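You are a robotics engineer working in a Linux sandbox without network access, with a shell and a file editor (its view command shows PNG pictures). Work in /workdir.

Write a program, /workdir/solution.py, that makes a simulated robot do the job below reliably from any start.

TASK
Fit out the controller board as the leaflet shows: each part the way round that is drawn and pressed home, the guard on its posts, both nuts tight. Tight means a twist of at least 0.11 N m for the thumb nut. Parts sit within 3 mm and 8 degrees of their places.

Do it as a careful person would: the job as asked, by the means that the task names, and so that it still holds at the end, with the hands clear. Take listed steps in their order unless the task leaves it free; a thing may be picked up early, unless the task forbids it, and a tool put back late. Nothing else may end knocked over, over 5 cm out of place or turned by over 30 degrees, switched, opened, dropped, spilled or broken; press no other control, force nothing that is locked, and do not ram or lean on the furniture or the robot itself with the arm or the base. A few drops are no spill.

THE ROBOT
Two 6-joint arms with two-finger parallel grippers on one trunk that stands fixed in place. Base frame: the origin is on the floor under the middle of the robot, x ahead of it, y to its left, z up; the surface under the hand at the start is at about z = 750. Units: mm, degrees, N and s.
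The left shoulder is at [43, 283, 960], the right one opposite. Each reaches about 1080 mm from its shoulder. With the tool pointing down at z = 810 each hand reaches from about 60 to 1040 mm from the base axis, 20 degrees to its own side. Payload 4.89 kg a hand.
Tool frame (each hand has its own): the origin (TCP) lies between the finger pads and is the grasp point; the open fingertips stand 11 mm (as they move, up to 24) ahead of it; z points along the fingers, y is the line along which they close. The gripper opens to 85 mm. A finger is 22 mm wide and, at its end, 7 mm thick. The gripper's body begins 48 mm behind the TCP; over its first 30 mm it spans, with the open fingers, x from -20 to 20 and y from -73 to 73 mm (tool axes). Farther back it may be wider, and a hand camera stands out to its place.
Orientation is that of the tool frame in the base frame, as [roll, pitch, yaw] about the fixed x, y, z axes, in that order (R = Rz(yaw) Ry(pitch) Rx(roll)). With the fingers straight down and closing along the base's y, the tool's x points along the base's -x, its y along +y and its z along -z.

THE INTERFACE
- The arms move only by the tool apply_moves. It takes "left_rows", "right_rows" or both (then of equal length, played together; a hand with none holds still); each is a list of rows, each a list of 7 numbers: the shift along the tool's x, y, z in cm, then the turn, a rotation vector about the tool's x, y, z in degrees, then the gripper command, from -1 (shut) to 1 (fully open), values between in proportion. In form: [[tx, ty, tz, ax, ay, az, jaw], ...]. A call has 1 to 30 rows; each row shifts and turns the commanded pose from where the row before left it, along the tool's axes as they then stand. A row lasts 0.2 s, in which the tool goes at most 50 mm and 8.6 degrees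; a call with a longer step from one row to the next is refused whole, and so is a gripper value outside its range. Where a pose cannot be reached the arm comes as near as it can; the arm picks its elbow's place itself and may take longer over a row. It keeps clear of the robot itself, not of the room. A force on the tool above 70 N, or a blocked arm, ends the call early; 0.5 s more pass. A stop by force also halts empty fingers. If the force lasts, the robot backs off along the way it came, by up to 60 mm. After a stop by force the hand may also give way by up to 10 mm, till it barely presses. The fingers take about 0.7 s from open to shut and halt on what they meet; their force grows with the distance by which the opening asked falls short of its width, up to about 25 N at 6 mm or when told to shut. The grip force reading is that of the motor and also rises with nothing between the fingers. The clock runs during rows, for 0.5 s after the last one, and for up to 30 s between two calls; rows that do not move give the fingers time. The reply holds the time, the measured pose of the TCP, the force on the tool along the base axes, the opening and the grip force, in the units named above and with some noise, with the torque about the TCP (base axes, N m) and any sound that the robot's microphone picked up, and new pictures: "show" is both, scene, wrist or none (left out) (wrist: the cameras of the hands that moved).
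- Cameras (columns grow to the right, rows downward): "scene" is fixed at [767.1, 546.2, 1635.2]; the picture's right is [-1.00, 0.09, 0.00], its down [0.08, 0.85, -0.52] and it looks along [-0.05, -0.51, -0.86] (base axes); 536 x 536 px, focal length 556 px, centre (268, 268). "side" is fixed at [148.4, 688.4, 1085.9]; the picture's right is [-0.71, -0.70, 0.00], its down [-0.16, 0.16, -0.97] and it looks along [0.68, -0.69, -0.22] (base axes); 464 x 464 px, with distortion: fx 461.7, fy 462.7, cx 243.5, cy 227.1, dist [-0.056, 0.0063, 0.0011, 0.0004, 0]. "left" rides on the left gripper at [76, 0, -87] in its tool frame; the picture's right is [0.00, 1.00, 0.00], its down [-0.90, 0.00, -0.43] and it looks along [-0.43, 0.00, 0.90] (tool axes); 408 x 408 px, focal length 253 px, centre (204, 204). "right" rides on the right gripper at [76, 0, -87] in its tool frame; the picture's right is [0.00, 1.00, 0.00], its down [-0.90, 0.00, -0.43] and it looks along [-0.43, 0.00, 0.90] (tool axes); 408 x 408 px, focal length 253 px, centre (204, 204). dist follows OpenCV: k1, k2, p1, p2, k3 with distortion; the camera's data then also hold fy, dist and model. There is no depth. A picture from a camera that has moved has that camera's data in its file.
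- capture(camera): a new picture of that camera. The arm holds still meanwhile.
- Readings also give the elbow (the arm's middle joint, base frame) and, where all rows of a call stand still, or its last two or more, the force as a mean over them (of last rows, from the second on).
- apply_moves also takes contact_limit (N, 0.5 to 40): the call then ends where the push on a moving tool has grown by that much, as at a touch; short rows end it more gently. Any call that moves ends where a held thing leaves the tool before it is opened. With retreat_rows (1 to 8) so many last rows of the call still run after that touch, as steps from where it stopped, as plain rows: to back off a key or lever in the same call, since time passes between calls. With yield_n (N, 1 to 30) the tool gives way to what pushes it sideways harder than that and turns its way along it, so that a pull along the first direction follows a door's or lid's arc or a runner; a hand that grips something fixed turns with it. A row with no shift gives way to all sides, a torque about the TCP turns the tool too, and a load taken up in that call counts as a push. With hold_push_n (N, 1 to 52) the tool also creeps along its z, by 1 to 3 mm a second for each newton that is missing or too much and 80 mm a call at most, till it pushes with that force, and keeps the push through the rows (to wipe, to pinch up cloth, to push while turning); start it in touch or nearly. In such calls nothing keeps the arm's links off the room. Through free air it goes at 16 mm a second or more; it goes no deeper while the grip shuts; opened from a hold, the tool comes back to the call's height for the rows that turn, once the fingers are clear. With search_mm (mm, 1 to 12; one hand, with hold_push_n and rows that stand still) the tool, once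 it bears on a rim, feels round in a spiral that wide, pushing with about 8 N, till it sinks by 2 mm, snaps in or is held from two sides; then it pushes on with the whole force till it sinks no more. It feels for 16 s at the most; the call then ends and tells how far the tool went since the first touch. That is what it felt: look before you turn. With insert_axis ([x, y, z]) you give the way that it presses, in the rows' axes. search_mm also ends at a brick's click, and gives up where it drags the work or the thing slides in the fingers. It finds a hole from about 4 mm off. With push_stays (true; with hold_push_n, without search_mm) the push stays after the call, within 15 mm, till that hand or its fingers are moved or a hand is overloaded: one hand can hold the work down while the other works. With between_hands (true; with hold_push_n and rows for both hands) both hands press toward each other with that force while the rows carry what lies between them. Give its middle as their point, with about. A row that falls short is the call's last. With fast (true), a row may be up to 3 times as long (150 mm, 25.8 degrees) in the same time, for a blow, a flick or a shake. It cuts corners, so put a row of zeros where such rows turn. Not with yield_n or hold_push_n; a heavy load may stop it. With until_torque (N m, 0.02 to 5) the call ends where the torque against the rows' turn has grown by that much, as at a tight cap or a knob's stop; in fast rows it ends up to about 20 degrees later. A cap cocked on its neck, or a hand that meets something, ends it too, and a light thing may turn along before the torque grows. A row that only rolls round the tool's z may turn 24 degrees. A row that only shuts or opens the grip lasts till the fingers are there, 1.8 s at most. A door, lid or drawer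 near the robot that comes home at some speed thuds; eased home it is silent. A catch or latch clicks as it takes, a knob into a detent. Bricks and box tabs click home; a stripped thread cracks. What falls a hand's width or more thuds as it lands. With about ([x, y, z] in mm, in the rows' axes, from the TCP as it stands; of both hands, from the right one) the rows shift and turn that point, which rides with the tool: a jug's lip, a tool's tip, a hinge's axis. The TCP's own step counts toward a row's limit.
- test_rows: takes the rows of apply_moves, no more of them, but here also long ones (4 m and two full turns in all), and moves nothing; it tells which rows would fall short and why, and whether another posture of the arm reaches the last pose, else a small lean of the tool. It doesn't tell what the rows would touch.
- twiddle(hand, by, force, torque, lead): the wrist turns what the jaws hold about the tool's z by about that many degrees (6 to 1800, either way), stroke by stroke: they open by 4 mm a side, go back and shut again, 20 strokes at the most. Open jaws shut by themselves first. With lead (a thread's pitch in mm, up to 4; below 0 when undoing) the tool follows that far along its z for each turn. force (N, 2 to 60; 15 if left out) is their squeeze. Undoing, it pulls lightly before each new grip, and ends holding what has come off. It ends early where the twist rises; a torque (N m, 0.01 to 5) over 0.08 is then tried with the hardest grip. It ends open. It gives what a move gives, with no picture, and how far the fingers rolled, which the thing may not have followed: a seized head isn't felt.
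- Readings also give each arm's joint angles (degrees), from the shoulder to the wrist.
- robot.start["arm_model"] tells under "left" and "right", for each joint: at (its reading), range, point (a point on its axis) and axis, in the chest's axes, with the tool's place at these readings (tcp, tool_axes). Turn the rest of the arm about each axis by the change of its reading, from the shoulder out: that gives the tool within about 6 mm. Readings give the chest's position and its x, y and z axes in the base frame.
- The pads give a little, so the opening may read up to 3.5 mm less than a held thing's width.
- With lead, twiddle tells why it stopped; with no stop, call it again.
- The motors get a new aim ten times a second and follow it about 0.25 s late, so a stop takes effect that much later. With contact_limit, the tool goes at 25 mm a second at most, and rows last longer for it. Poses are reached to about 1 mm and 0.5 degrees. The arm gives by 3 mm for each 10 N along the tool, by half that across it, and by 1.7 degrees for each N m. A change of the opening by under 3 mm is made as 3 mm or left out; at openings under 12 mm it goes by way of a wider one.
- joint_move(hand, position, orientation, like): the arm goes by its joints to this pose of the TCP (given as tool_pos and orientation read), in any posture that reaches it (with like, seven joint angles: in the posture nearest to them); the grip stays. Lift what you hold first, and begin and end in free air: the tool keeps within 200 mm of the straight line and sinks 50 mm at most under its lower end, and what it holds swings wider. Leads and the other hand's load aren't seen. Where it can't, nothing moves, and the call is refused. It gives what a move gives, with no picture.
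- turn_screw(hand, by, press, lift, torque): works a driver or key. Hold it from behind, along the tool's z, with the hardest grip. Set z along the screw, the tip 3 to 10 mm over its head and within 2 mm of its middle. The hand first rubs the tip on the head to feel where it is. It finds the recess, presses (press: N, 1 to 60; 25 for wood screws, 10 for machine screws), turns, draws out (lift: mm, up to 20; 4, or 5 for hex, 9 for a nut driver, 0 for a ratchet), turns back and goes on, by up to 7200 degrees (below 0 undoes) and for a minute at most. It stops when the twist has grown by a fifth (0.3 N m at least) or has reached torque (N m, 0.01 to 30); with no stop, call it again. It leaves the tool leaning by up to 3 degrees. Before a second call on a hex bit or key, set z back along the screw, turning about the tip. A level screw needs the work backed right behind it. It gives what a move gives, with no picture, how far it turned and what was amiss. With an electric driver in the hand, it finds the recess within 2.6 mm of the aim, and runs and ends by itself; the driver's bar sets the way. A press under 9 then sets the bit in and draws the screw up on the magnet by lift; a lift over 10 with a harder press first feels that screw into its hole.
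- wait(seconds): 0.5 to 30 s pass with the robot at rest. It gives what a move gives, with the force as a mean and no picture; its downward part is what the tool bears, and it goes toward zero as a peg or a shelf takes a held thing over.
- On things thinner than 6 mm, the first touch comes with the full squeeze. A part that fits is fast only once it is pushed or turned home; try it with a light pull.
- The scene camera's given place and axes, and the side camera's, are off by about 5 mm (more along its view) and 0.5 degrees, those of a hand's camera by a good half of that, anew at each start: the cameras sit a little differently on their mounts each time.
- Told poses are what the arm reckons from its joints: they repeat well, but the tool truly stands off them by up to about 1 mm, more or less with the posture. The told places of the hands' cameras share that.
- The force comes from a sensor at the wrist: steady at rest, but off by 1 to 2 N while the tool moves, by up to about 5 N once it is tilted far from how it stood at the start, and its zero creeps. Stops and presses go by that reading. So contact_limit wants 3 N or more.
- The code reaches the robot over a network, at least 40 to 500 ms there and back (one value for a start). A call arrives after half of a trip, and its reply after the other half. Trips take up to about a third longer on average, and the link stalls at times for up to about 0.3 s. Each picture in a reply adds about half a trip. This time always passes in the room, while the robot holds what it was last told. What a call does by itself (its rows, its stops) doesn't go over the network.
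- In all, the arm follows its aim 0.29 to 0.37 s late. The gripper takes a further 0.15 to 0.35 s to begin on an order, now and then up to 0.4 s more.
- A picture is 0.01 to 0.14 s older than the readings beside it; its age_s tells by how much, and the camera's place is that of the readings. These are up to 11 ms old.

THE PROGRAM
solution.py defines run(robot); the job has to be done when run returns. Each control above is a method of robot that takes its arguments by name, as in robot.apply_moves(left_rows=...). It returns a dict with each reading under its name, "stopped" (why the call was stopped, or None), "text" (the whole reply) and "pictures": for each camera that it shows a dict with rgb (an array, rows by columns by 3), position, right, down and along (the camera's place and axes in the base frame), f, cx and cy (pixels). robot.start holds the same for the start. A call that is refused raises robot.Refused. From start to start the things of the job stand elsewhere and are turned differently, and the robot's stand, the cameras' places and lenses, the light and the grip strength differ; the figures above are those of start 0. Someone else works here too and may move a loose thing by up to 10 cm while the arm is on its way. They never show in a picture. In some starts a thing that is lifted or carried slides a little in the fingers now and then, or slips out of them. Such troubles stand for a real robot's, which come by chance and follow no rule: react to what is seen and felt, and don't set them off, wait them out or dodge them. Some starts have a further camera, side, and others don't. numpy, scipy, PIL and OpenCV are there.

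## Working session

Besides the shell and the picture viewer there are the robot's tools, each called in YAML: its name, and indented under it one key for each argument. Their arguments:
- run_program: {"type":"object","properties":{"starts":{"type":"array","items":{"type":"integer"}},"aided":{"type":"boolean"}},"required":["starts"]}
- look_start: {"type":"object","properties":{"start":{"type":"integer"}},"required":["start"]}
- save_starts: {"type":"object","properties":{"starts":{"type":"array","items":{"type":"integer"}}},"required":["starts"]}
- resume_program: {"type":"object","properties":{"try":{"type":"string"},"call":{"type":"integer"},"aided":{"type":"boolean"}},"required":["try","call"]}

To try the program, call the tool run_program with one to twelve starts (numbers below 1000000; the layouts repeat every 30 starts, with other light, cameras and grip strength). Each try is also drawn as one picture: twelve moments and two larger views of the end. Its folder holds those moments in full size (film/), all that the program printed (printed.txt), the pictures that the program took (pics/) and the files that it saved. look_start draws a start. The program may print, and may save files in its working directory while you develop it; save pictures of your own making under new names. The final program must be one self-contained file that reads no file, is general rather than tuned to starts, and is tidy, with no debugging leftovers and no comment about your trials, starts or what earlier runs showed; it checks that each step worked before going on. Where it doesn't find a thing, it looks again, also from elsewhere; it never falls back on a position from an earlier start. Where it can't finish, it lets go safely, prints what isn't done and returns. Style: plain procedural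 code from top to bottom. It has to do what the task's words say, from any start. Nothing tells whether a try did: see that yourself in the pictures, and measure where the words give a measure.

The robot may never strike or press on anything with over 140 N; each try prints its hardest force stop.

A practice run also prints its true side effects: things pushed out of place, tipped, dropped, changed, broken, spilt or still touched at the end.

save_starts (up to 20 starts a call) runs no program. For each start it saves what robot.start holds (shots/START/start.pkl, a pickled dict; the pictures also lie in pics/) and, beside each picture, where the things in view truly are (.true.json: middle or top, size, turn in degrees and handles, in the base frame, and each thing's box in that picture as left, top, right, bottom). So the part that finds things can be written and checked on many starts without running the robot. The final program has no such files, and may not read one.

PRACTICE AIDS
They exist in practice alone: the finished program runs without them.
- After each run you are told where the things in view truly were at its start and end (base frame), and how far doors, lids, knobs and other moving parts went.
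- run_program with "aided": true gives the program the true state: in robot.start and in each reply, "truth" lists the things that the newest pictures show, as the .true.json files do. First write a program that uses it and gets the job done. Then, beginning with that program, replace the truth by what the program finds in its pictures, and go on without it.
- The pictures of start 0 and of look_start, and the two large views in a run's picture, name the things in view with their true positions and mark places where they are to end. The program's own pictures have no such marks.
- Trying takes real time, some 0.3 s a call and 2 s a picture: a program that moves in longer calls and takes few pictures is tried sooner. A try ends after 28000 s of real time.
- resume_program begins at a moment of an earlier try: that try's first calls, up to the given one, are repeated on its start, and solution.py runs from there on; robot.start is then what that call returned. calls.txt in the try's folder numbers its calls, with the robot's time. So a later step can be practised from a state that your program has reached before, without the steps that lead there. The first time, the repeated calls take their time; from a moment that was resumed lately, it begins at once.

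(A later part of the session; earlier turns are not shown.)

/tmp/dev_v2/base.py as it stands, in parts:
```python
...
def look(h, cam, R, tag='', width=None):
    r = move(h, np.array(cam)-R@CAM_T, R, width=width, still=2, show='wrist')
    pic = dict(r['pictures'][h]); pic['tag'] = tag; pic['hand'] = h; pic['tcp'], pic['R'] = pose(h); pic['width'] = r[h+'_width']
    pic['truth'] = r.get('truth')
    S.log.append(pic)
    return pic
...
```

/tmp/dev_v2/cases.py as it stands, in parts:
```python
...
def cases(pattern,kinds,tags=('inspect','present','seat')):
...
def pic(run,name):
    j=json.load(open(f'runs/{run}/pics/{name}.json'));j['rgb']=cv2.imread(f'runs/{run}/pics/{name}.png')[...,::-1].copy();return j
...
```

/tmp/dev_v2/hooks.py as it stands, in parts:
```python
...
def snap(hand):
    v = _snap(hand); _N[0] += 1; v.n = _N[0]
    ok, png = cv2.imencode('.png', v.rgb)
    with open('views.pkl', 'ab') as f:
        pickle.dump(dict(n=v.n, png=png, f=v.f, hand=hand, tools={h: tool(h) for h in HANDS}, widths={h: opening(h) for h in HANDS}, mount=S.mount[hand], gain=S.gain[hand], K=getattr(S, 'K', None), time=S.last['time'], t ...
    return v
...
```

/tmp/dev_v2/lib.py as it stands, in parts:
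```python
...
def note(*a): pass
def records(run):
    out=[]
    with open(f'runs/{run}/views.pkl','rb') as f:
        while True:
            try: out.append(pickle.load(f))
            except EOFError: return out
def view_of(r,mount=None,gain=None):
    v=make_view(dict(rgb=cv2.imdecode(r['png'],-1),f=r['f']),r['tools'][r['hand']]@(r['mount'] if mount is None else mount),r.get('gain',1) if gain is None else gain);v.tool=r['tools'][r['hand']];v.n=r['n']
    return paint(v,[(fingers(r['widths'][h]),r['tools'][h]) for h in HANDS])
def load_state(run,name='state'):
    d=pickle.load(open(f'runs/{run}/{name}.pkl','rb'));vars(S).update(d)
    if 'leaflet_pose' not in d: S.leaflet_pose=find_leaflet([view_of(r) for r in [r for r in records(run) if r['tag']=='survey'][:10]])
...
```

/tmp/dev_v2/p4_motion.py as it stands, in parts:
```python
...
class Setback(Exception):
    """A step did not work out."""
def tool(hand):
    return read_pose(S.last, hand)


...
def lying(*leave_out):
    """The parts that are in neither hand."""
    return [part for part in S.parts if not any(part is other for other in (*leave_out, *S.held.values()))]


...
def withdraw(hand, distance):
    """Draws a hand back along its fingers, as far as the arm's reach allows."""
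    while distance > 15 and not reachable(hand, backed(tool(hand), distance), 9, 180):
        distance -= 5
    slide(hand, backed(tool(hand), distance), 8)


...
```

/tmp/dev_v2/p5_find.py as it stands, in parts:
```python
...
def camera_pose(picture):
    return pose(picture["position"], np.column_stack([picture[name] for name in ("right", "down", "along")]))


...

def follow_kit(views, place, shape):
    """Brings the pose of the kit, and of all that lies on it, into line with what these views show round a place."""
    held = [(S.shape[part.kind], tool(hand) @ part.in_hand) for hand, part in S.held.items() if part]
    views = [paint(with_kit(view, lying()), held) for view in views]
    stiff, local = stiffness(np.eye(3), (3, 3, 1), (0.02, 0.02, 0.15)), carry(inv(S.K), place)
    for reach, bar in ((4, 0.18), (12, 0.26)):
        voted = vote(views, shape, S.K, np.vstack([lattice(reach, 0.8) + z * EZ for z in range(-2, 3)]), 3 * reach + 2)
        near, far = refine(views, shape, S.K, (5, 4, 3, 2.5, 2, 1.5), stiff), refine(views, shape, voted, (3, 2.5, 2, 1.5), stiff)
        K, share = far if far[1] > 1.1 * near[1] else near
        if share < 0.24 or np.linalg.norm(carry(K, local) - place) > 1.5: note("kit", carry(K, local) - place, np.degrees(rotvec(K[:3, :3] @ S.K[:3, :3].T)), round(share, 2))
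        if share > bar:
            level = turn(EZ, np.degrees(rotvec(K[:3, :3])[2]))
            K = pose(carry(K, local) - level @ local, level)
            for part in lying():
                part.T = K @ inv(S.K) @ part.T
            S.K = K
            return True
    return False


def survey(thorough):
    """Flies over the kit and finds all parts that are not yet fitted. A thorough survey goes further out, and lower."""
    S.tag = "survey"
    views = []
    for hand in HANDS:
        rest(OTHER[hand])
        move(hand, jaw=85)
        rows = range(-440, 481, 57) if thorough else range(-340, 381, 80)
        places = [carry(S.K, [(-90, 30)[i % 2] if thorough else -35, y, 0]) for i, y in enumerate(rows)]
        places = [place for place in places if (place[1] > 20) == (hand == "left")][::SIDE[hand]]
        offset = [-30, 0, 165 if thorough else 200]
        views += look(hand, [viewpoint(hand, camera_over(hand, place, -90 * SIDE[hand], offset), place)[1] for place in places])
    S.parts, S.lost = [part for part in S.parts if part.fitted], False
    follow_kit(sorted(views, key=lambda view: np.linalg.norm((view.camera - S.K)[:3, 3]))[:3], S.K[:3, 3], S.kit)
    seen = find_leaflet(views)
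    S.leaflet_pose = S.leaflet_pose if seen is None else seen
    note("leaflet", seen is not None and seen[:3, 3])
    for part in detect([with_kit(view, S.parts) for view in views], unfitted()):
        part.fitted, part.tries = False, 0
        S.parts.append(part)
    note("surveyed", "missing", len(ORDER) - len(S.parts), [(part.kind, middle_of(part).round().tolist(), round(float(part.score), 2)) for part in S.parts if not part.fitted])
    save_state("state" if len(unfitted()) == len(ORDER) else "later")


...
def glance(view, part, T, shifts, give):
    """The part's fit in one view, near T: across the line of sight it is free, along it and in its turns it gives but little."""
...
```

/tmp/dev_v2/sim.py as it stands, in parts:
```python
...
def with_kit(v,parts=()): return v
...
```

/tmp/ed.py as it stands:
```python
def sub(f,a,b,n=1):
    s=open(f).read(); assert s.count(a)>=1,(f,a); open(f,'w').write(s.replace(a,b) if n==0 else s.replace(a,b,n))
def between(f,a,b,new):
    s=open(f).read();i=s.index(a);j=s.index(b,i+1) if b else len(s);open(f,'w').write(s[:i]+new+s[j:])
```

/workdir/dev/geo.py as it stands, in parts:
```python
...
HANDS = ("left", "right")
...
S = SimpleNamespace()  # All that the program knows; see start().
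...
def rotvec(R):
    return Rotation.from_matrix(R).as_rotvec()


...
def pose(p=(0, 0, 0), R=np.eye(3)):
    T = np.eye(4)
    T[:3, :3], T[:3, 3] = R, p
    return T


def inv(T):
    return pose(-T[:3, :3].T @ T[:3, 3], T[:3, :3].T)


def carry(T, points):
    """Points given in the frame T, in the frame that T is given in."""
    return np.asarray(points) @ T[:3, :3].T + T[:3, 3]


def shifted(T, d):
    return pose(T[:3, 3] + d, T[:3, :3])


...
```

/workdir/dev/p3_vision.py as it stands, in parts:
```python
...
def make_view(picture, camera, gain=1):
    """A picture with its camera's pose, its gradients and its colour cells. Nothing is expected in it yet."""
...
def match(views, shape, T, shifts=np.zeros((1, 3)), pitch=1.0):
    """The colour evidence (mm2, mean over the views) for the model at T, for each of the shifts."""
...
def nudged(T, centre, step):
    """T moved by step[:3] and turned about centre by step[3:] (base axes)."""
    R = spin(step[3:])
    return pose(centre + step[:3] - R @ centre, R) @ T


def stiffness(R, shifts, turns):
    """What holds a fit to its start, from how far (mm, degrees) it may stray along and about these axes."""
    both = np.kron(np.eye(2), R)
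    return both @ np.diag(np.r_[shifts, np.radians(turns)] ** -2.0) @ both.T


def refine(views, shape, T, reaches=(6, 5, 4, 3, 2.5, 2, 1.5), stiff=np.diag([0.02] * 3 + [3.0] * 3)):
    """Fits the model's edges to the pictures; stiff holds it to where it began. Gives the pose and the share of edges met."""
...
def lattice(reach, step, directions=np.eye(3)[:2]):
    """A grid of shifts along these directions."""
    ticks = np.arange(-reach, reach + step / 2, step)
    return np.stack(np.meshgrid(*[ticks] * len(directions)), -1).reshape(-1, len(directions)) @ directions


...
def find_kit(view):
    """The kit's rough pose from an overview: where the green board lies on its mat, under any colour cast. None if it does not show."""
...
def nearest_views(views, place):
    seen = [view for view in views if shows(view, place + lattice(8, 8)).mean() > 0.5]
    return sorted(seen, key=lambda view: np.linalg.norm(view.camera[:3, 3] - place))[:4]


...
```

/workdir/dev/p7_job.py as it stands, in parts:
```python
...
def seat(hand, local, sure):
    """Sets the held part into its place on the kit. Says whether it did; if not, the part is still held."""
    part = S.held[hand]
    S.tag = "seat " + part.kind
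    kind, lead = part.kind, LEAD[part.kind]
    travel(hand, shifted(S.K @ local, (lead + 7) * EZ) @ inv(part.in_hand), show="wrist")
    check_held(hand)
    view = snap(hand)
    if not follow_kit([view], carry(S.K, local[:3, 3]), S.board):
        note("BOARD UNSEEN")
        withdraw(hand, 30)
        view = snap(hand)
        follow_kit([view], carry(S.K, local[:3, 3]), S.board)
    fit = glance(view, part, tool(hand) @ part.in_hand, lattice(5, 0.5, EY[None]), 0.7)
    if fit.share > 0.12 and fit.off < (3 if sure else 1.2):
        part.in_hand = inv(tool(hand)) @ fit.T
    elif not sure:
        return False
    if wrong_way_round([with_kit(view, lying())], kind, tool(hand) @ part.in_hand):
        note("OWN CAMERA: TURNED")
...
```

```bash
cd /workdir; cat dev/p4_motion.py
```

```text
# ---------- Moving the hands


class Setback(Exception):
    """A step did not work out."""


def tool(hand):
    return read_pose(S.last, hand)


def opening(hand):
    return S.last[hand + "_width"]


def move(hand, path=(), jaw=None, still=1, show=None, **options):
    """Takes a hand through these poses and lets it settle. Gives the reason of a stop, if there was one."""
    S.jaw[hand] = float(np.clip(S.jaw[hand] if jaw is None else jaw, 0, 85))
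    T, rows = tool(hand), []
    for U in path:
        step, T = inv(T) @ U, U
        rows.append([*step[:3, 3] / 10, *np.degrees(rotvec(step[:3, :3]))])
    rows = [[*map(float, row), S.jaw[hand] / 42.5 - 1] for row in rows + [[0] * 6] * still]
    for i in range(0, len(rows), 30):
        if show and i + 30 >= len(rows):
            options["show"] = show
        S.last = S.robot.apply_moves(**{hand + "_rows": rows[i:i + 30]}, **options)
        S.snaps += any(words.startswith("heard") and "snap" in words for words in S.last["text"].splitlines())
        if S.last["stopped"]:
            break
    return S.last["stopped"]


def slide(hand, goal, step=10, **options):
    """Goes straight to the goal by steps of this length."""
    return move(hand, line(hand, tool(hand), goal, step, 6), **options)


def creep(hand, goal, limit):
    """Goes straight to the goal by ever shorter steps. Says whether it met that much force on the way."""
    start, left = tool(hand), [0.0]
    distance = np.linalg.norm(goal[:3, 3] - start[:3, 3])
    while left[-1] < distance:
        left.append(left[-1] + np.clip(left[-1] / 6, 1.1, 4))
    path = [shifted(goal, (start - goal)[:3, 3] * rest / left[-1]) for rest in left[-2::-1]]
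    return bool(move(hand, path, contact_limit=limit))


def home_in(hand, goal, point):
    """Meets a near pose closely, as judged at this point of the tool. The arm ignores tiny steps, so each try comes from further up."""
    for _ in range(3):
        above = shifted(goal, 2.5 * EZ)
        move(hand, line(hand, tool(hand), above, 5, 3) + [above, goal])
        if np.linalg.norm((carry(tool(hand), point) - carry(goal, point))[:2]) < 0.4:
            return


def backed(T, distance):
    """A tool pose drawn back along its fingers."""
    return shifted(T, -distance * T[:3, 2])


def lying(*leave_out):
    """The parts that are in neither hand."""
    return [part for part in S.parts if not any(part is other for other in (*leave_out, *S.held.values()))]


def hand_boxes(hand, T):
    """The hand at T with what it holds, as boxes."""
    own = blocks(hand_spans(max(opening(hand), S.jaw[hand]), min(opening(hand), 85 if S.held[hand] else S.jaw[hand])), T)
    part = S.held[hand]
    return own if part is None else np.vstack([own, blocks(S.shape[part.kind].spans, T @ part.in_hand)])


def room(*leave_out):
    """All that stands on the table, as boxes: the kit, the leaflet, the parts, and the unknown ground behind, except where a part lies."""
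    beyond = blocks(BEYOND, S.K)
    for part in lying():
        beyond = beyond[gaps(beyond, boxes_of(part)[:1], 0)[:, 0] > 8]
    boxes = [blocks(S.kit.spans, S.K), blocks(S.leaflet.spans, S.K @ S.leaflet_pose), beyond]
    return np.vstack(boxes + [boxes_of(part) for part in lying(*leave_out)])


def around(hand):
    """All that this hand has to keep clear of."""
    return np.vstack([room(), hand_boxes(OTHER[hand], tool(OTHER[hand]))])


def clearance(hand, path, obstacles):
    """How near the hand comes to the obstacles along these poses (below 0 also where the arm cannot reach)."""
    here = tool(hand)
    if not all(reachable(hand, T, 6, 176) or np.abs((T - here) @ np.diag([200, 200, 200, 1])).max() < 21 for T in path):
        return -99
    return gaps(spread(hand_boxes(hand, np.eye(4)), np.array(path)).reshape(-1, 15), obstacles, 13).min()


def route(hand, A, B, obstacles, heights=(0, 70, 100, 140, 190)):
    """A free way from A to B: straight if it can be, else up, across and down. None if there is none."""
    tight = [min(6, clearance(hand, [T], obstacles) - 1) for T in (A, B)]
    for height in heights if min(tight) > -4 else ():
        for lean in range(3 if height else 1):
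            rises = [max(0, S.K[2, 3] + height - T[2, 3]) * bool(height) for T in (A, B)]
            a, b = [shifted(T, rise * (EZ, EZ - 0.6 * EX, -T[:3, 2])[lean]) for T, rise in zip((A, B), rises)]
            legs = [(A, a, tight[0]), (a, b, 12 if any(rises) else min(tight)), (b, B, tight[1])]
            legs = [leg for leg in legs if not np.allclose(leg[0], leg[1])]
            if all(clearance(hand, line(hand, T, U, 10, 5), obstacles) > margin for T, U, margin in legs):
                return [V for T, U, margin in legs for V in line(hand, T, U, 45 if margin > 5 else 20) + [U]][:-1]
    return None


def detour(hand, A, B, obstacles):
    """A free way from A to B through a pose of ease over the kit, feeling out a way up from either end. None if there is none."""
    hub, dice, halves = pose([S.K[0, 3] - 130, S.K[1, 3] / 2 + SIDE[hand] * 120, 930], DOWN), np.random.default_rng(int(S.last["time"])), []
    for T in (A, B):
        for attempt in range(40):
            via = nudged(T, T[:3, 3], min(attempt / 8, 1) * dice.normal([-15, 10 * SIDE[hand], 35, 0, 0, 0], [20, 20, 15, 0.15, 0.15, 0.3]))
            first = route(hand, T, via, obstacles, [0])
            second = None if first is None else route(hand, via, hub, obstacles, [0, 100, 170])
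            if second is not None:
                halves.append([T, *first, via, *second])
                break
    return halves[0][1:] + [hub] + halves[1][::-1] if len(halves) == 2 else None


def travel(hand, goal, jaw=None, show=None):
    """Brings a hand to the goal through free air. Its fingers go to the new opening where they have room for that."""
    jaw = S.jaw[hand] = S.jaw[hand] if jaw is None else jaw
    obstacles = around(hand)
    if abs(opening(hand) - jaw) > 5 and not S.held[hand]:
        if clearance(hand, [tool(hand)], obstacles) < 3:
            S.jaw[hand] = opening(hand)
            withdraw(hand, 25)
            S.jaw[hand] = jaw
        if opening(hand) > jaw and clearance(hand, [goal], obstacles) < 7:
            move(hand, still=2)
    path = route(hand, tool(hand), goal, obstacles)
    path = detour(hand, tool(hand), goal, obstacles) if path is None else path
    if path is None:
        raise Setback(f"the {hand} hand finds no free way")
    stop = move(hand, path, show=show)
    if stop:
        raise Setback(f"the {hand} hand was stopped ({stop.split(': ')[-1].split(';')[0]})")
    if np.linalg.norm(tool(hand)[:3, 3] - goal[:3, 3]) > 6:
        raise Setback(f"the {hand} hand fell short")


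def withdraw(hand, distance):
    """Draws a hand back along its fingers, as far as the arm's reach allows."""
    while distance > 15 and not reachable(hand, backed(tool(hand), distance), 9, 180):
        distance -= 5
    slide(hand, backed(tool(hand), distance), 8)


def rest(hand, work=None):
    """Takes a hand to wait on its own side, well away from the other one and from the pose at which that is going to work."""
    side = SIDE[hand]
    spots = [400 + side * S.K[1, 3] / 2, side * tool(OTHER[hand])[1, 3] + 250]
    if work is not None:
        spots += [side * work[1, 3] + 300, side * backed(work, 280)[1, 3] + 170]
    goal = pose([S.K[0, 3] - 190, side * max(spots), 950], DOWN)
    off = tool(hand)[:3, 3] - goal[:3, 3]
    if max(abs(off[0]), abs(off[2]), -side * off[1]) > 10:
        travel(hand, goal)


def snap(hand):
    """The hand camera's present view, with the fingers and the other hand masked."""
    if hand not in S.last["pictures"]:
        S.last = {**S.last, **S.robot.capture(camera=hand)}
    view = make_view(S.last["pictures"][hand], tool(hand) @ S.mount[hand], S.gain[hand])
    view.tool = tool(hand)
    return paint(view, [(fingers(opening(h)), tool(h)) for h in HANDS])


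def viewpoint(hand, goal, pivot):
    """The goal pose, leaned back about the pivot and raised as far as reach and room demand, with a cost for that."""
    obstacles = around(hand)
    for rise, lean in sorted(((r, a) for r in range(0, 61, 12) for a in range(0, 41, 5)), key=sum):
        T = shifted(nudged(goal, pivot, np.r_[0, 0, 0, lean_axis(hand, pivot) * np.radians(lean)]), rise * EZ)
        if reachable(hand, T, 22) and clearance(hand, [T], obstacles) > 10:
            return rise + lean, T
    return 150, None


def look(hand, poses):
    """Views from these poses, as far as the hand gets there."""
    views = []
    for T in poses:
        if T is not None:
            travel(hand, T, show="wrist")
            views.append(snap(hand))
    return views


def camera_over(hand, place, yaw, offset):
    """The upright tool pose, turned by yaw on the kit, that puts the camera at this offset from a place."""
    R = S.K[:3, :3] @ turn(EZ, yaw)
    return pose(place + R @ offset - R @ DOWN @ S.mount[hand][:3, 3], R @ DOWN)


def with_kit(view, parts=()):
    """A copy of the view that expects the kit, the leaflet and these parts."""
    return paint(view, [(S.kit, S.K), (S.leaflet, S.K @ S.leaflet_pose)] + [(S.shape[part.kind], part.T) for part in parts])
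```

```bash
cd /workdir; grep -n "def find_kit" -A48 dev/p3_vision.py; grep -n "def calibrate" -A32 dev/p3_vision.py; grep -n "def stiffness" -A8 dev/p3_vision.py; grep -n "def refine" -A26 dev/p3_vision.py; grep -h "UNSEEN" runs/01[5-8]*/log.txt | wc -l; grep -h " kit \[" runs/01[78]*/log.txt | awk '{print $NF}' | sort -n | uniq -c | head -30
```

```text
340:def find_kit(view):
341-    """The kit's rough pose from an overview: where the green board lies on its mat, under any colour cast. None if it does not show."""
342-    x, y = np.mgrid[300:1200:4, -600:700:4]
343-    cells = cell_of(view, project(view, np.stack([x, y, 0 * x + MAT_HEIGHT + 6], -1)))
344-    best = (150, None)
345-    for tint in np.arange(-0.15, 0.16, 0.075):
346-        tinted = paint(changed(view, colour=colour_cells((view.rgb + 14.0) * np.exp([tint, 0, -tint]) - 14)), [])
347-        signs = [np.maximum(evidence(tinted, cells, M[name], 2), -0.5).astype(np.float32) for name in ("pcb", "mat")]
348-        for yaw in range(-30, 31, 3):
349-            local = np.moveaxis(np.mgrid[-360:361:4, -360:361:4], 0, -1) @ turn(EZ, yaw)[:2, :2]
350-            board = (np.abs(local) < (65, 110)).all(2)
351-            mat = (np.abs(local + (20, 0)) < (100, 323)).all(2) & ~board
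352-            score = sum(cv2.filter2D(sign, -1, mask.astype(np.float32), borderType=cv2.BORDER_CONSTANT)
353-                        for sign, mask in zip(signs, (0.1 * board, 0.04 * mat)))
354-            i = score.argmax()
355-            if score.flat[i] > best[0]:
356-                best = (score.flat[i], pose([x.flat[i], y.flat[i], MAT_HEIGHT], turn(EZ, yaw)))
357-    return best[1]
358-
359-
360-def find_leaflet(views):
361-    """The leaflet's pose on the kit, from where its pale foot meets the table. None if that does not show."""
362-    x, y = np.mgrid[70:170:1.5, -340:270:1.5]
363-    plane = carry(S.K, np.stack([x, y, 0 * x - 4], -1))
364-    seen = np.array([shows(view, plane) for view in views])
365-    tints = np.array([hues(view.rgb.reshape(-1, 3)[cell_of(view, project(view, plane))])[..., 1] for view in views])
366-    pale = ((seen * np.clip(1 - np.abs(tints) / 0.35, -1, 1)).sum(0) / (seen.sum(0) + 0.1)).astype(np.float32)
367-    best = (0.5, None)
368-    for yaw in np.arange(-10, 10.1, 0.5):
369-        u, v = np.tensordot(turn(EZ, -yaw)[:2, :2], np.mgrid[-54:55:1.5, -240:241:1.5], 1)
370-        band = (np.abs(u) < 8) * np.where((u > 0) & (np.abs(v) < 210), 1, -1)
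371-        score = cv2.filter2D(pale, -1, np.float32(band / np.abs(band).sum()), borderType=cv2.BORDER_CONSTANT)
372-        i = score.argmax()
373-        if score.flat[i] > best[0]:
374-            best = (score.flat[i], pose([x.flat[i] - 5.5, y.flat[i], 0], turn(EZ, yaw) @ turn(EY, 21)))
375-    return best[1]
376-
377-
378-def shows(view, points):
379-    """Whether these places are in the picture and clear of the fingers."""
380-    cells = cell_of(view, project(view, points))
381-    return (view.depth[cells] > 0) & (view.material[cells] != M["pad"])
382-
383-
384-def resting_turns(kind):
385-    """The ways that a part can lie on a flat surface."""
386-    if kind in ROUND:
387-        return [axes(EZ, EX), axes(-EZ, EX)] + [turn(EZ, yaw) @ turn(EY, tilt) for tilt in (30, 90) for yaw in range(0, 360, 30)]
388-    if kind == "guard":
306:def calibrate(hand, views, K):
307-    """Fits the seat of a hand's camera and the kit's place together, from several pictures of the board."""
308-    A, b = np.diag([0.002, 0.002, 0.05, 0.03, 0.03, 0.03]), np.zeros(6)
309-    for view in views:
310-        C = view.camera[:3, :3]
311-        across = axes(K[:3, 3] - view.camera[:3, 3], C[:, 0])[:, :2].T
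312-        shifts = lattice(36, 3, across)
313-        J = np.hstack([across, -across @ C])
314-        A, b = A + J.T @ J, b + J.T @ across @ shifts[match([view], S.board, K, shifts, 3.5).argmax()]
315-    step = np.linalg.solve(A, b)
316-    K, S.mount[hand] = shifted(K, step[:3]), S.mount[hand] @ pose(step[3:])
317-    stiff = np.diag([0.001, 0.001, 0.001, 3e7, 3e7, 10, 0.1, 0.1, 0.1, 3e4, 3e4, 3e4])
318-    for reach in (10, 9, 8, 7, 6, 5, 4, 4, 3, 3, 2, 2, 1.5):
319-        off = inv(S.told_mount) @ S.mount[hand]
320-        A, b = stiff.copy(), -stiff @ np.r_[0, 0, 0, rotvec(K[:3, :3])[:2], 0, off[:3, 3], rotvec(off[:3, :3])]
321-        shares = []
322-        for view in views:
323-            C = view.camera = view.tool @ S.mount[hand]
324-            points, slope, offset, weight = seek(view, S.kit, K, reach)
325-            J = np.hstack([slope, np.cross(points - K[:3, 3], slope), -slope @ C[:3, :3], -np.cross(points - C[:3, 3], slope) @ C[:3, :3]])
326-            A, b = A + J.T @ (J * weight[:, None]), b + J.T @ (weight * offset)
327-            shares.append(weight.sum() / (len(weight) + 10))
328-        step = np.linalg.solve(A, b) * (1.5 if reach > 2 else 1)
329-        K, S.mount[hand] = nudged(K, K[:3, 3], step[:6]), S.mount[hand] @ pose(step[6:9], spin(step[9:]))
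330-    return K, np.array(shares)
331-
332-
333-def white_balance(views):
334-    """A camera's colour gains: the sockets and holders are a neutral grey."""
335-    grey = np.vstack([view.rgb[cv2.erode((view.material.reshape(view.size, -1) == M["black"]).astype(np.uint8), np.ones((5, 5))) > 0] for view in views])
336-    levels = np.log(grey + 14.0)
337-    return np.exp(np.clip(np.median(levels.mean(1, keepdims=True) - levels, 0), -0.15, 0.15)).astype(np.float32)
338-
277:def stiffness(R, shifts, turns):
278-    """What holds a fit to its start, from how far (mm, degrees) it may stray along and about these axes."""
279-    both = np.kron(np.eye(2), R)
280-    return both @ np.diag(np.r_[shifts, np.radians(turns)] ** -2.0) @ both.T
281-
282-
283-def refine(views, shape, T, reaches=(6, 5, 4, 3, 2.5, 2, 1.5), stiff=np.diag([0.02] * 3 + [3.0] * 3)):
284-    """Fits the model's edges to the pictures; stiff holds it to where it began. Gives the pose and the share of edges met."""
285-    start, share = T, 0.0
283:def refine(views, shape, T, reaches=(6, 5, 4, 3, 2.5, 2, 1.5), stiff=np.diag([0.02] * 3 + [3.0] * 3)):
284-    """Fits the model's edges to the pictures; stiff holds it to where it began. Gives the pose and the share of edges met."""
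285-    start, share = T, 0.0
286-    for reach in reaches:
287-        centre = carry(T, shape.middle)
288-        away = np.r_[centre - carry(start, shape.middle), rotvec(T[:3, :3] @ start[:3, :3].T)]
289-        A, b, weights = stiff.copy(), -stiff @ away, []
290-        for view in views:
291-            points, slope, offset, weight = seek(view, shape, T, reach)
292-            J = np.hstack([slope, np.cross(points - centre, slope)])
293-            A, b = A + J.T @ (J * weight[:, None]), b + J.T @ (weight * offset)
294-            weights.append(weight)
295-        T = nudged(T, centre, np.linalg.solve(A + np.diag([0.3] * 3 + [40] * 3), b))
296-        share = np.concatenate(weights).sum() / (sum(map(len, weights)) + 10)
297-    return T, share
298-
299-
300-def lattice(reach, step, directions=np.eye(3)[:2]):
301-    """A grid of shifts along these directions."""
302-    ticks = np.arange(-reach, reach + step / 2, step)
303-    return np.stack(np.meshgrid(*[ticks] * len(directions)), -1).reshape(-1, len(directions)) @ directions
304-
305-
306-def calibrate(hand, views, K):
307-    """Fits the seat of a hand's camera and the kit's place together, from several pictures of the board."""
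308-    A, b = np.diag([0.002, 0.002, 0.05, 0.03, 0.03, 0.03]), np.zeros(6)
309-    for view in views:
10
      4 0.15
      3 0.21
      2 0.22
      3 0.23
      2 0.24
      1 0.25
      1 0.26
      4 0.27
      1 0.28
      2 0.3
      2 0.31
      1 0.32
      4 0.33
      2 0.34
      4 0.35
      6 0.36
      5 0.37
      6 0.38
      4 0.39
      3 0.4
      3 0.41
      3 0.42
      2 0.43
      3 0.44
      1 0.45
      2 0.46
      3 0.47
      5 0.48
      2 0.51
      2 0.52
```

```bash
cd /workdir/dev; export OMP_NUM_THREADS=1; grep -h -A3 "UNSEEN" ../runs/01[5-8]*/log.txt | cut -c1-150 | head -50; python - <<'E'
exec(open('/tmp/ed.py').read())
sub('p5_find.py','''            K = pose(carry(K, local) - level @ local, level)
            for part in lying():
                part.T = K @ inv(S.K) @ part.T
            S.K = K
            return True
    return False
''','''            place_kit(pose(carry(K, local) - level @ local, level))
            return True
    return False


def refind_kit(views):
    """Follows the kit in the views that lie nearest to it. If it has gone too far for that, a new overview says where to look."""
    before = S.K
    for gone in (False, True):
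        if gone:
            picture = S.robot.capture(camera="scene")["pictures"]["scene"]
            K = find_kit(make_view(picture, camera_pose(picture)))
            place_kit(before if K is None else K)
        if follow_kit(sorted(views, key=lambda view: np.linalg.norm((view.camera - S.K)[:3, 3]))[:3], S.K[:3, 3], S.kit):
            return
    place_kit(before)
    raise Setback("the board is not where it was")
''')
sub('p5_find.py','''def follow_kit(views, place, shape):
    """Brings the pose of the kit, and of all that lies on it, into line with what these views show round a place."""
''','''def place_kit(K):
    """Takes the kit to be at K, with all that lies on it."""
    for part in lying():
        part.T = K @ inv(S.K) @ part.T
    S.K = K


def follow_kit(views, place, shape):
    """Brings the kit's pose into line with what these views show round a place. Says whether they show it."""
''')
sub('p5_find.py','''    S.parts, S.lost = [part for part in S.parts if part.fitted], False
    follow_kit(sorted(views, key=lambda view: np.linalg.norm((view.camera - S.K)[:3, 3]))[:3], S.K[:3, 3], S.kit)
''','''    S.parts, S.lost = [part for part in S.parts if part.fitted], True
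    refind_kit(views)
    S.lost = False
''')
sub('p7_job.py','''        follow_kit([view], carry(S.K, local[:3, 3]), S.board)
    fit = glance''','''        if not follow_kit([view], carry(S.K, local[:3, 3]), S.board):
            S.lost = True
            raise Setback("the board is not where it was")
    fit = glance''')
E
cd ..; cat > /tmp/rk.py <<'E'
exec(open('dev/cases.py').read())
rng=np.random.default_rng(0)
for run in sorted(glob.glob('runs/'+sys.argv[1])):
    run=run[5:];load_state(run);K0=S.K.copy();S.parts=[];S.held=dict.fromkeys(HANDS)
    rs=[r for r in records(run) if r['tag']=='survey'];rs=[r for r in rs if r['time']<rs[0]['time']+90][:10]
    views=[view_of(r) for r in rs]
    S.robot=SimpleNamespace(capture=lambda camera:dict(pictures=dict(scene=pic(run,'000_scene'))))
    out=[]
    for d in (0,18,35,100):
        a=rng.uniform(0,6.28);S.K=nudged(K0,K0[:3,3],np.r_[d*np.cos(a),d*np.sin(a),0,0,0,rng.normal()*.002*d])
        try: refind_kit(views);out.append((round(float(np.linalg.norm((S.K-K0)[:3,3])),1),round(float(np.degrees(rotvec(S.K[:3,:3]@K0[:3,:3].T))[2]),2)))
        except Setback: out.append('FAIL')
    print(run,out,flush=True)
E
(timeout 500 python /tmp/rk.py '017*' > /tmp/ra.txt 2>&1 &); timeout 500 python /tmp/rk.py '018*'; sleep 8; cat /tmp/ra.txt
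```

```text
 1392.2 BOARD UNSEEN
 1392.2 glance nut [-0.33  0.01 -0.24] 0.1 score 0.61 0.15
 1397.6 homed (0, 0) [ 0.71  0.06 10.81] [ 0.3   0.03 -0.27] 6
 1402.7    bear 8.6:-0 6.6:-0 5.1:2 5.1:6
--
  676.7 BOARD UNSEEN
  676.7 glance plug [0.06 0.01 0.05] 0.0 score 0.8 0.33
  682.2 homed (0, 0) [-1.39  0.34  8.91] [ 0.19  0.12 -0.14] 20.0
  690.9    bear 8.7:6 8.7:12 8.5:14 8.5:16 8.5:12 7.9:16 7.6:24
--
  813.5 BOARD UNSEEN
  813.5 glance plug [-1.51 -0.08 -1.14] 0.0 score 0.66 0.28
  815.7 homed (0, 0) [-0.39  0.16  9.2 ] [-0.28 -0.19 -0.2 ] 20.0
  821.8    bear 9.1:5 9.1:10 9.0:16 9.0:16 8.9:20
--
  964.9 BOARD UNSEEN
  964.9 glance plug [ 0.42 -0.08  0.28] 0.1 score 0.75 0.3
  967.0 homed (0, 0) [-0.03 -0.09  8.79] [-0.19 -0.13  0.17] 20.0
  973.2    bear 8.7:6 8.9:12 8.3:17 7.8:13 7.9:21
--
 1089.2 BOARD UNSEEN
 1089.2 glance plug [-0.18 -0.18 -0.12] 0.1 score 0.76 0.3
 1093.1 homed (0, 0) [ 0.01 -0.04  9.38] [-0.21 -0.07 -0.23] 20.0
 1096.8       >> apply_moves heard: snap
--
 1527.8 BOARD UNSEEN
 1527.8 glance blue fuse [-0.9   0.   -0.62] 0.0 score 0.23 0.09
 1539.4 other hand sees [0.2  0.56 0.74] [-0.76  0.7  -0.47] score 0.48 0.4
 1547.5 kit [ 1.18 -0.34  0.99] [ 0.    0.   -0.05] 0.23
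 1547.5 BOARD UNSEEN
 1547.5 glance blue fuse [-0.79  0.   -0.54] 0.0 score 0.24 0.11
 1549.7 homed (0, 0) [-0.17  0.04  9.04] [0.1  0.05 0.05] 20.0
 1554.6       >> apply_moves heard: snap
--
  732.3 BOARD UNSEEN
  732.3 glance plug [-0.06  0.07 -0.04] 0.0 score 0.77 0.27
  734.4 homed (0, 0) [-0.1   0.29  8.51] [ 0.01  0.01 -0.12] 20.0
  738.8       >> apply_moves heard: snap
--
 1475.4 BOARD UNSEEN
 1475.4 glance nut [-0.57 -0.17 -0.38] 0.0 score 0.73 0.21
 1477.3 homed (0, 0) [ 0.03  0.04 10.34] [ 0.1  -0.23 -0.13] 6
 1482.8    bear 8.3:-0 6.4:-0 4.2:-1 4.1:2 4.1:9
--
 1675.5 BOARD UNSEEN
 1675.5 glance nut [-0.15  0.18 -0.1 ] 0.1 score 0.71 0.18
 1680.6 homed (0, 0) [-0.08 -0.51 10.78] [-0.21 -0.17  0.11] 6
 1686.1    bear 8.7:-0 7.0:1 4.4:-1 4.4:4 4.4:7
018_start75 [(0.0, -0.0), (2.5, -0.11), (2.5, -0.11), (2.5, -0.11)]
018_start76 [(0.0, -0.0), (0.3, -0.03), (0.3, -0.03), (0.3, -0.03)]
018_start86 [(0.0, 0.01), (1.2, 0.0), (1.2, 0.0), (1.2, 0.0)]
018_start87 [(0.0, 0.01), 'FAIL', 'FAIL', 'FAIL']
018_start88 [(0.0, -0.0), (6.5, 0.01), (6.5, 0.01), (6.5, 0.01)]
018_start89 [(0.0, -0.0), (7.6, 0.0), (7.6, 0.0), (7.6, 0.0)]
018_start91 [(0.0, -0.0), (0.1, -0.0), (0.1, -0.0), (0.1, -0.0)]
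018_start92 [(0.0, 0.0), (0.1, -0.02), (0.1, -0.02), (0.1, -0.02)]
018_start93 [(0.0, -0.01), (0.2, -0.01), (0.2, -0.01), (0.2, -0.01)]
018_start94 [(0.0, 0.02), (7.6, 0.06), (7.6, 0.06), (7.6, 0.06)]
018_start95 [(0.0, -0.0), 'FAIL', 'FAIL', 'FAIL']
018_start97 [(0.0, -0.01), (0.5, -0.01), (0.5, -0.01), (0.5, -0.01)]
017_start60 [(0.0, 0.0), (4.3, 0.02), (4.3, 0.02), (4.3, 0.02)]
017_start62 [(0.0, -0.0), (0.9, 0.02), (0.9, 0.02), (0.9, 0.02)]
017_start63 [(0.0, -0.01), (0.1, -0.01), (0.1, -0.01), (0.1, -0.01)]
017_start65 [(0.0, 0.0), (3.8, 0.05), (3.8, 0.05), (3.8, 0.05)]
017_start67 [(0.0, 0.01), (0.0, 0.01), (0.0, 0.01), (0.0, 0.01)]
017_start68 [(0.1, 0.0), (0.5, 0.01), (0.5, 0.01), (0.5, 0.01)]
017_start69 [(0.0, 0.0), (0.2, 0.01), (0.2, 0.01), (0.2, 0.01)]
017_start70 [(0.1, -0.01), (0.1, 0.01), (0.1, 0.01), (0.1, 0.01)]
017_start71 [(0.0, 0.0), (0.0, 0.01), (0.0, 0.01), (0.0, 0.01)]
017_start72 [(0.0, -0.01), (0.4, -0.03), (0.4, -0.03), (0.4, -0.03)]
017_start73 [(0.0, 0.0), (2.2, 0.13), (2.2, 0.13), (2.2, 0.13)]
```

```bash
cd /workdir/dev; export OMP_NUM_THREADS=1; python - <<'E'
exec(open('/tmp/ed.py').read())
between('p5_find.py','def refind_kit(views):','def survey(thorough):','''def refind_kit(views):
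    """Follows the kit in the views that lie nearest to it. If it has gone too far for that, a new overview says where to look."""
    before, shifts = S.K, lattice(36, 3)
    if follow_kit(nearest_views(views, S.K[:3, 3])[:3], S.K[:3, 3], S.kit):
        return
    picture = S.robot.capture(camera="scene")["pictures"]["scene"]
    K = find_kit(make_view(picture, camera_pose(picture)))
    near = [] if K is None else nearest_views(views, K[:3, 3])[:3]
    if near:
        place_kit(shifted(K, shifts[match(near, S.board, K, shifts, 3.5).argmax()]))
    if not (near and follow_kit(near, S.K[:3, 3], S.kit)):
        place_kit(before)
        raise Setback("the board is not where it was")


''')
between('p7_job.py','''    view = snap(hand)
    if not follow_kit([view], carry(S.K, local[:3, 3]), S.board):
        note("BOARD UNSEEN")''','''    fit = glance(view, part, tool(hand) @ part.in_hand''','''    for _ in range(3):
        view = snap(hand)
        if follow_kit([view], carry(S.K, local[:3, 3]), S.board):
            break
        note("BOARD UNSEEN")
        withdraw(hand, 30)
    else:
        S.lost = True
        raise Setback("the board is not where it was")
''')
E
cat /tmp/ed.py; grep -n "def refind_kit" -A22 p5_find.py; grep -n "^def seat" -A24 p7_job.py; grep -n "^def vote" -A22 p3_vision.py; grep -n "^def seek" -A25 p3_vision.py
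```

```text
def sub(f,a,b,n=1):
    s=open(f).read(); assert s.count(a)>=1,(f,a); open(f,'w').write(s.replace(a,b) if n==0 else s.replace(a,b,n))
def between(f,a,b,new):
    s=open(f).read();i=s.index(a);j=s.index(b,i+1) if b else len(s);open(f,'w').write(s[:i]+new+s[j:])
88:def refind_kit(views):
89-    """Follows the kit in the views that lie nearest to it. If it has gone too far for that, a new overview says where to look."""
90-    before, shifts = S.K, lattice(36, 3)
91-    if follow_kit(nearest_views(views, S.K[:3, 3])[:3], S.K[:3, 3], S.kit):
92-        return
93-    picture = S.robot.capture(camera="scene")["pictures"]["scene"]
94-    K = find_kit(make_view(picture, camera_pose(picture)))
95-    near = [] if K is None else nearest_views(views, K[:3, 3])[:3]
96-    if near:
97-        place_kit(shifted(K, shifts[match(near, S.board, K, shifts, 3.5).argmax()]))
98-    if not (near and follow_kit(near, S.K[:3, 3], S.kit)):
99-        place_kit(before)
100-        raise Setback("the board is not where it was")
101-
102-
103-def survey(thorough):
104-    """Flies over the kit and finds all parts that are not yet fitted. A thorough survey goes further out, and lower."""
105-    S.tag = "survey"
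106-    views = []
107-    for hand in HANDS:
108-        rest(OTHER[hand])
109-        move(hand, jaw=85)
110-        rows = range(-440, 481, 57) if thorough else range(-340, 381, 80)
251:def seat(hand, local, sure):
252-    """Sets the held part into its place on the kit. Says whether it did; if not, the part is still held."""
253-    part = S.held[hand]
254-    S.tag = "seat " + part.kind
255-    kind, lead = part.kind, LEAD[part.kind]
256-    travel(hand, shifted(S.K @ local, (lead + 7) * EZ) @ inv(part.in_hand), show="wrist")
257-    check_held(hand)
258-    for _ in range(3):
259-        view = snap(hand)
260-        if follow_kit([view], carry(S.K, local[:3, 3]), S.board):
261-            break
262-        note("BOARD UNSEEN")
263-        withdraw(hand, 30)
264-    else:
265-        S.lost = True
266-        raise Setback("the board is not where it was")
267-    fit = glance(view, part, tool(hand) @ part.in_hand, lattice(5, 0.5, EY[None]), 0.7)
268-    if fit.share > 0.12 and fit.off < (3 if sure else 1.2):
269-        part.in_hand = inv(tool(hand)) @ fit.T
270-    elif not sure:
271-        return False
272-    if wrong_way_round([with_kit(view, lying())], kind, tool(hand) @ part.in_hand):
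273-        note("OWN CAMERA: TURNED")
274-        return False
275-    goal = S.K @ local @ inv(part.in_hand)
260:def vote(views, shape, T, shifts, reach=14):
261-    """T moved by that one of the shifts which lays the most of the model's edges on edges in the pictures."""
262-    total = -0.01 * np.linalg.norm(shifts, axis=1)
263-    for view in views:
264-        points, slope, _, worth = profiles(view, shape, T, reach)
265-        worth = np.pad(worth, ((0, 0), (2, 2)))
266-        worth = np.maximum(worth, 0.55 * (np.roll(worth, 1, 1) + np.roll(worth, -1, 1)))
267-        total += np.take_along_axis(worth, np.clip(np.rint(slope @ shifts.T).astype(int) + reach + 2, 0, 2 * reach + 4), 1).sum(0)
268-    return shifted(T, shifts[total.argmax()])
269-
270-
271-def nudged(T, centre, step):
272-    """T moved by step[:3] and turned about centre by step[3:] (base axes)."""
273-    R = spin(step[3:])
274-    return pose(centre + step[:3] - R @ centre, R) @ T
275-
276-
277-def stiffness(R, shifts, turns):
278-    """What holds a fit to its start, from how far (mm, degrees) it may stray along and about these axes."""
279-    both = np.kron(np.eye(2), R)
280-    return both @ np.diag(np.r_[shifts, np.radians(turns)] ** -2.0) @ both.T
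281-
282-
249:def seek(view, shape, T, reach):
250-    """For each edge point: its place, how its offset changes with the place, the offset to the picture's edge, a weight."""
251-    whole = int(np.ceil(reach))
252-    points, slope, across, worth = profiles(view, shape, T, whole)
253-    best = (worth * np.exp(-0.5 * (np.arange(-whole, whole + 1) / reach * 1.5) ** 2)).argmax(1)
254-    each = np.arange(len(points))
255-    a, b, c = (across[each, best + k] for k in (1, 2, 3))
256-    offset = best - whole + np.clip(0.5 * (a - c) / np.minimum(a - 2 * b + c, -1e-6), -0.5, 0.5)
257-    return points, slope, offset, worth[each, best] / (1 + (offset / reach * 2.5) ** 2) ** 2
258-
259-
260-def vote(views, shape, T, shifts, reach=14):
261-    """T moved by that one of the shifts which lays the most of the model's edges on edges in the pictures."""
262-    total = -0.01 * np.linalg.norm(shifts, axis=1)
263-    for view in views:
264-        points, slope, _, worth = profiles(view, shape, T, reach)
265-        worth = np.pad(worth, ((0, 0), (2, 2)))
266-        worth = np.maximum(worth, 0.55 * (np.roll(worth, 1, 1) + np.roll(worth, -1, 1)))
267-        total += np.take_along_axis(worth, np.clip(np.rint(slope @ shifts.T).astype(int) + reach + 2, 0, 2 * reach + 4), 1).sum(0)
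268-    return shifted(T, shifts[total.argmax()])
269-
270-
271-def nudged(T, centre, step):
272-    """T moved by step[:3] and turned about centre by step[3:] (base axes)."""
273-    R = spin(step[3:])
274-    return pose(centre + step[:3] - R @ centre, R) @ T
```

```bash
cd /workdir/dev; export OMP_NUM_THREADS=1; python - <<'E'
exec(open('/tmp/ed.py').read())
between('p5_find.py','def refind_kit(views):','def survey(thorough):','''def refind_kit(views):
    """Follows the kit in the views that lie nearest to it. If it has gone too far for that, a new overview says where to look."""
    before, shifts = S.K, lattice(36, 3)
    near = sorted(views, key=lambda view: np.linalg.norm((view.camera - S.K)[:3, 3]))[:3]
    if follow_kit(near, S.K[:3, 3], S.kit):
        return
    picture = S.robot.capture(camera="scene")["pictures"]["scene"]
    K = find_kit(make_view(picture, camera_pose(picture)))
    if K is not None:
        place_kit(shifted(K, shifts[match(near, S.board, K, shifts, 3.5).argmax()]))
    if K is None or not follow_kit(near, S.K[:3, 3], S.kit):
        place_kit(before)
        raise Setback("the board is not where it was")


''')
E
cd ..; cat >> /tmp/rk.py <<'E'
    R=[r for r in records(run) if r['tag']=='survey'];sh=[]
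    while R:
        rs=[r for r in R if r['time']<R[0]['time']+100];R=R[len(rs):]
        S.K=rs[0]['K'];near=sorted(rs,key=lambda r:np.linalg.norm((r['tools'][r['hand']]@r['mount']-S.K)[:3,3]))[:3]
        sh.append(round(refine([with_kit(view_of(r)) for r in near],S.kit,S.K,(5,4,3,2.5,2,1.5),stiffness(np.eye(3),(3,3,1),(.02,.02,.15)))[1],2))
    print('    shares',np.array(sh))
E
(timeout 500 python /tmp/rk.py '017*' > /tmp/ra.txt 2>&1 &); timeout 500 python /tmp/rk.py '018*' | paste - -; sleep 8; cat /tmp/ra.txt | paste - -
```

```text
018_start75 [(0.0, -0.0), (0.0, -0.0), (0.0, -0.0), (0.0, -0.0)]	    shares [0.42 0.34]
018_start76 [(0.0, -0.0), (0.1, 0.01), (0.1, 0.01), (0.4, 0.01)]	    shares [0.36]
018_start86 [(0.0, 0.01), (0.1, -0.01), (0.1, -0.01), (0.6, 0.08)]	    shares [0.34 0.29 0.27]
018_start87 [(0.0, 0.01), (0.0, 0.01), (0.0, 0.01), (0.3, -0.04)]	    shares [0.38]
018_start88 [(0.0, -0.0), (0.0, 0.0), (0.0, 0.0), (0.0, 0.0)]	    shares [0.45]
018_start89 [(0.0, -0.0), (0.1, 0.01), (0.2, 0.05), (0.2, 0.05)]	    shares [0.44 0.42 0.33]
018_start91 [(0.0, -0.0), (0.1, -0.01), (0.1, -0.01), (0.1, -0.04)]	    shares [0.45]
018_start92 [(0.0, 0.0), (0.0, -0.01), (0.0, -0.01), (0.1, -0.05)]	    shares [0.37]
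018_start93 [(0.0, -0.01), (0.1, -0.01), (0.2, 0.04), (0.1, -0.01)]	    shares [0.41 0.38 0.34]
018_start94 [(0.0, 0.02), (0.0, 0.02), (0.0, 0.02), (0.0, 0.02)]	    shares [0.36]
018_start95 [(0.0, -0.0), (0.1, 0.01), (0.1, 0.01), (0.3, -0.19)]	    shares [0.38]
018_start97 [(0.0, -0.01), (0.0, 0.0), (0.0, 0.0), (0.0, 0.0)]	    shares [0.46]
017_start60 [(0.0, 0.0), (0.0, 0.02), (0.0, 0.02), (0.1, 0.09)]	    shares [0.46]
017_start62 [(0.0, -0.0), (0.0, 0.0), (0.0, 0.0), (0.2, 0.07)]	    shares [0.42 0.39 0.31 0.32]
017_start63 [(0.0, -0.01), (0.0, -0.01), (0.0, -0.01), (0.0, -0.01)]	    shares [0.46]
017_start65 [(0.0, 0.0), (0.0, 0.02), (0.0, 0.02), (0.3, 0.02)]	    shares [0.42 0.26]
017_start67 [(0.0, 0.01), (0.0, 0.01), (0.0, 0.01), (0.0, 0.01)]	    shares [0.46 0.41]
017_start68 [(0.1, 0.0), (0.4, -0.0), (0.5, -0.0), (0.5, -0.0)]	    shares [0.41]
017_start69 [(0.0, 0.0), (0.0, 0.01), (0.0, 0.01), (0.3, -0.02)]	    shares [0.38 0.4 ]
017_start70 [(0.1, -0.01), (0.2, -0.01), (0.2, -0.01), (0.3, 0.04)]	    shares [0.39]
017_start71 [(0.0, 0.0), (0.6, 0.01), (0.2, -0.04), (1.0, 0.03)]	    shares [0.41]
017_start72 [(0.0, -0.01), (0.1, -0.02), (0.1, -0.02), (0.1, -0.02)]	    shares [0.35]
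017_start73 [(0.0, 0.0), (0.0, 0.0), (0.0, 0.0), (0.3, -0.02)]	    shares [0.42]
017_start74 [(0.1, -0.01), (0.2, -0.01), (0.2, -0.01), (0.2, -0.01)]	    shares [0.33]
```

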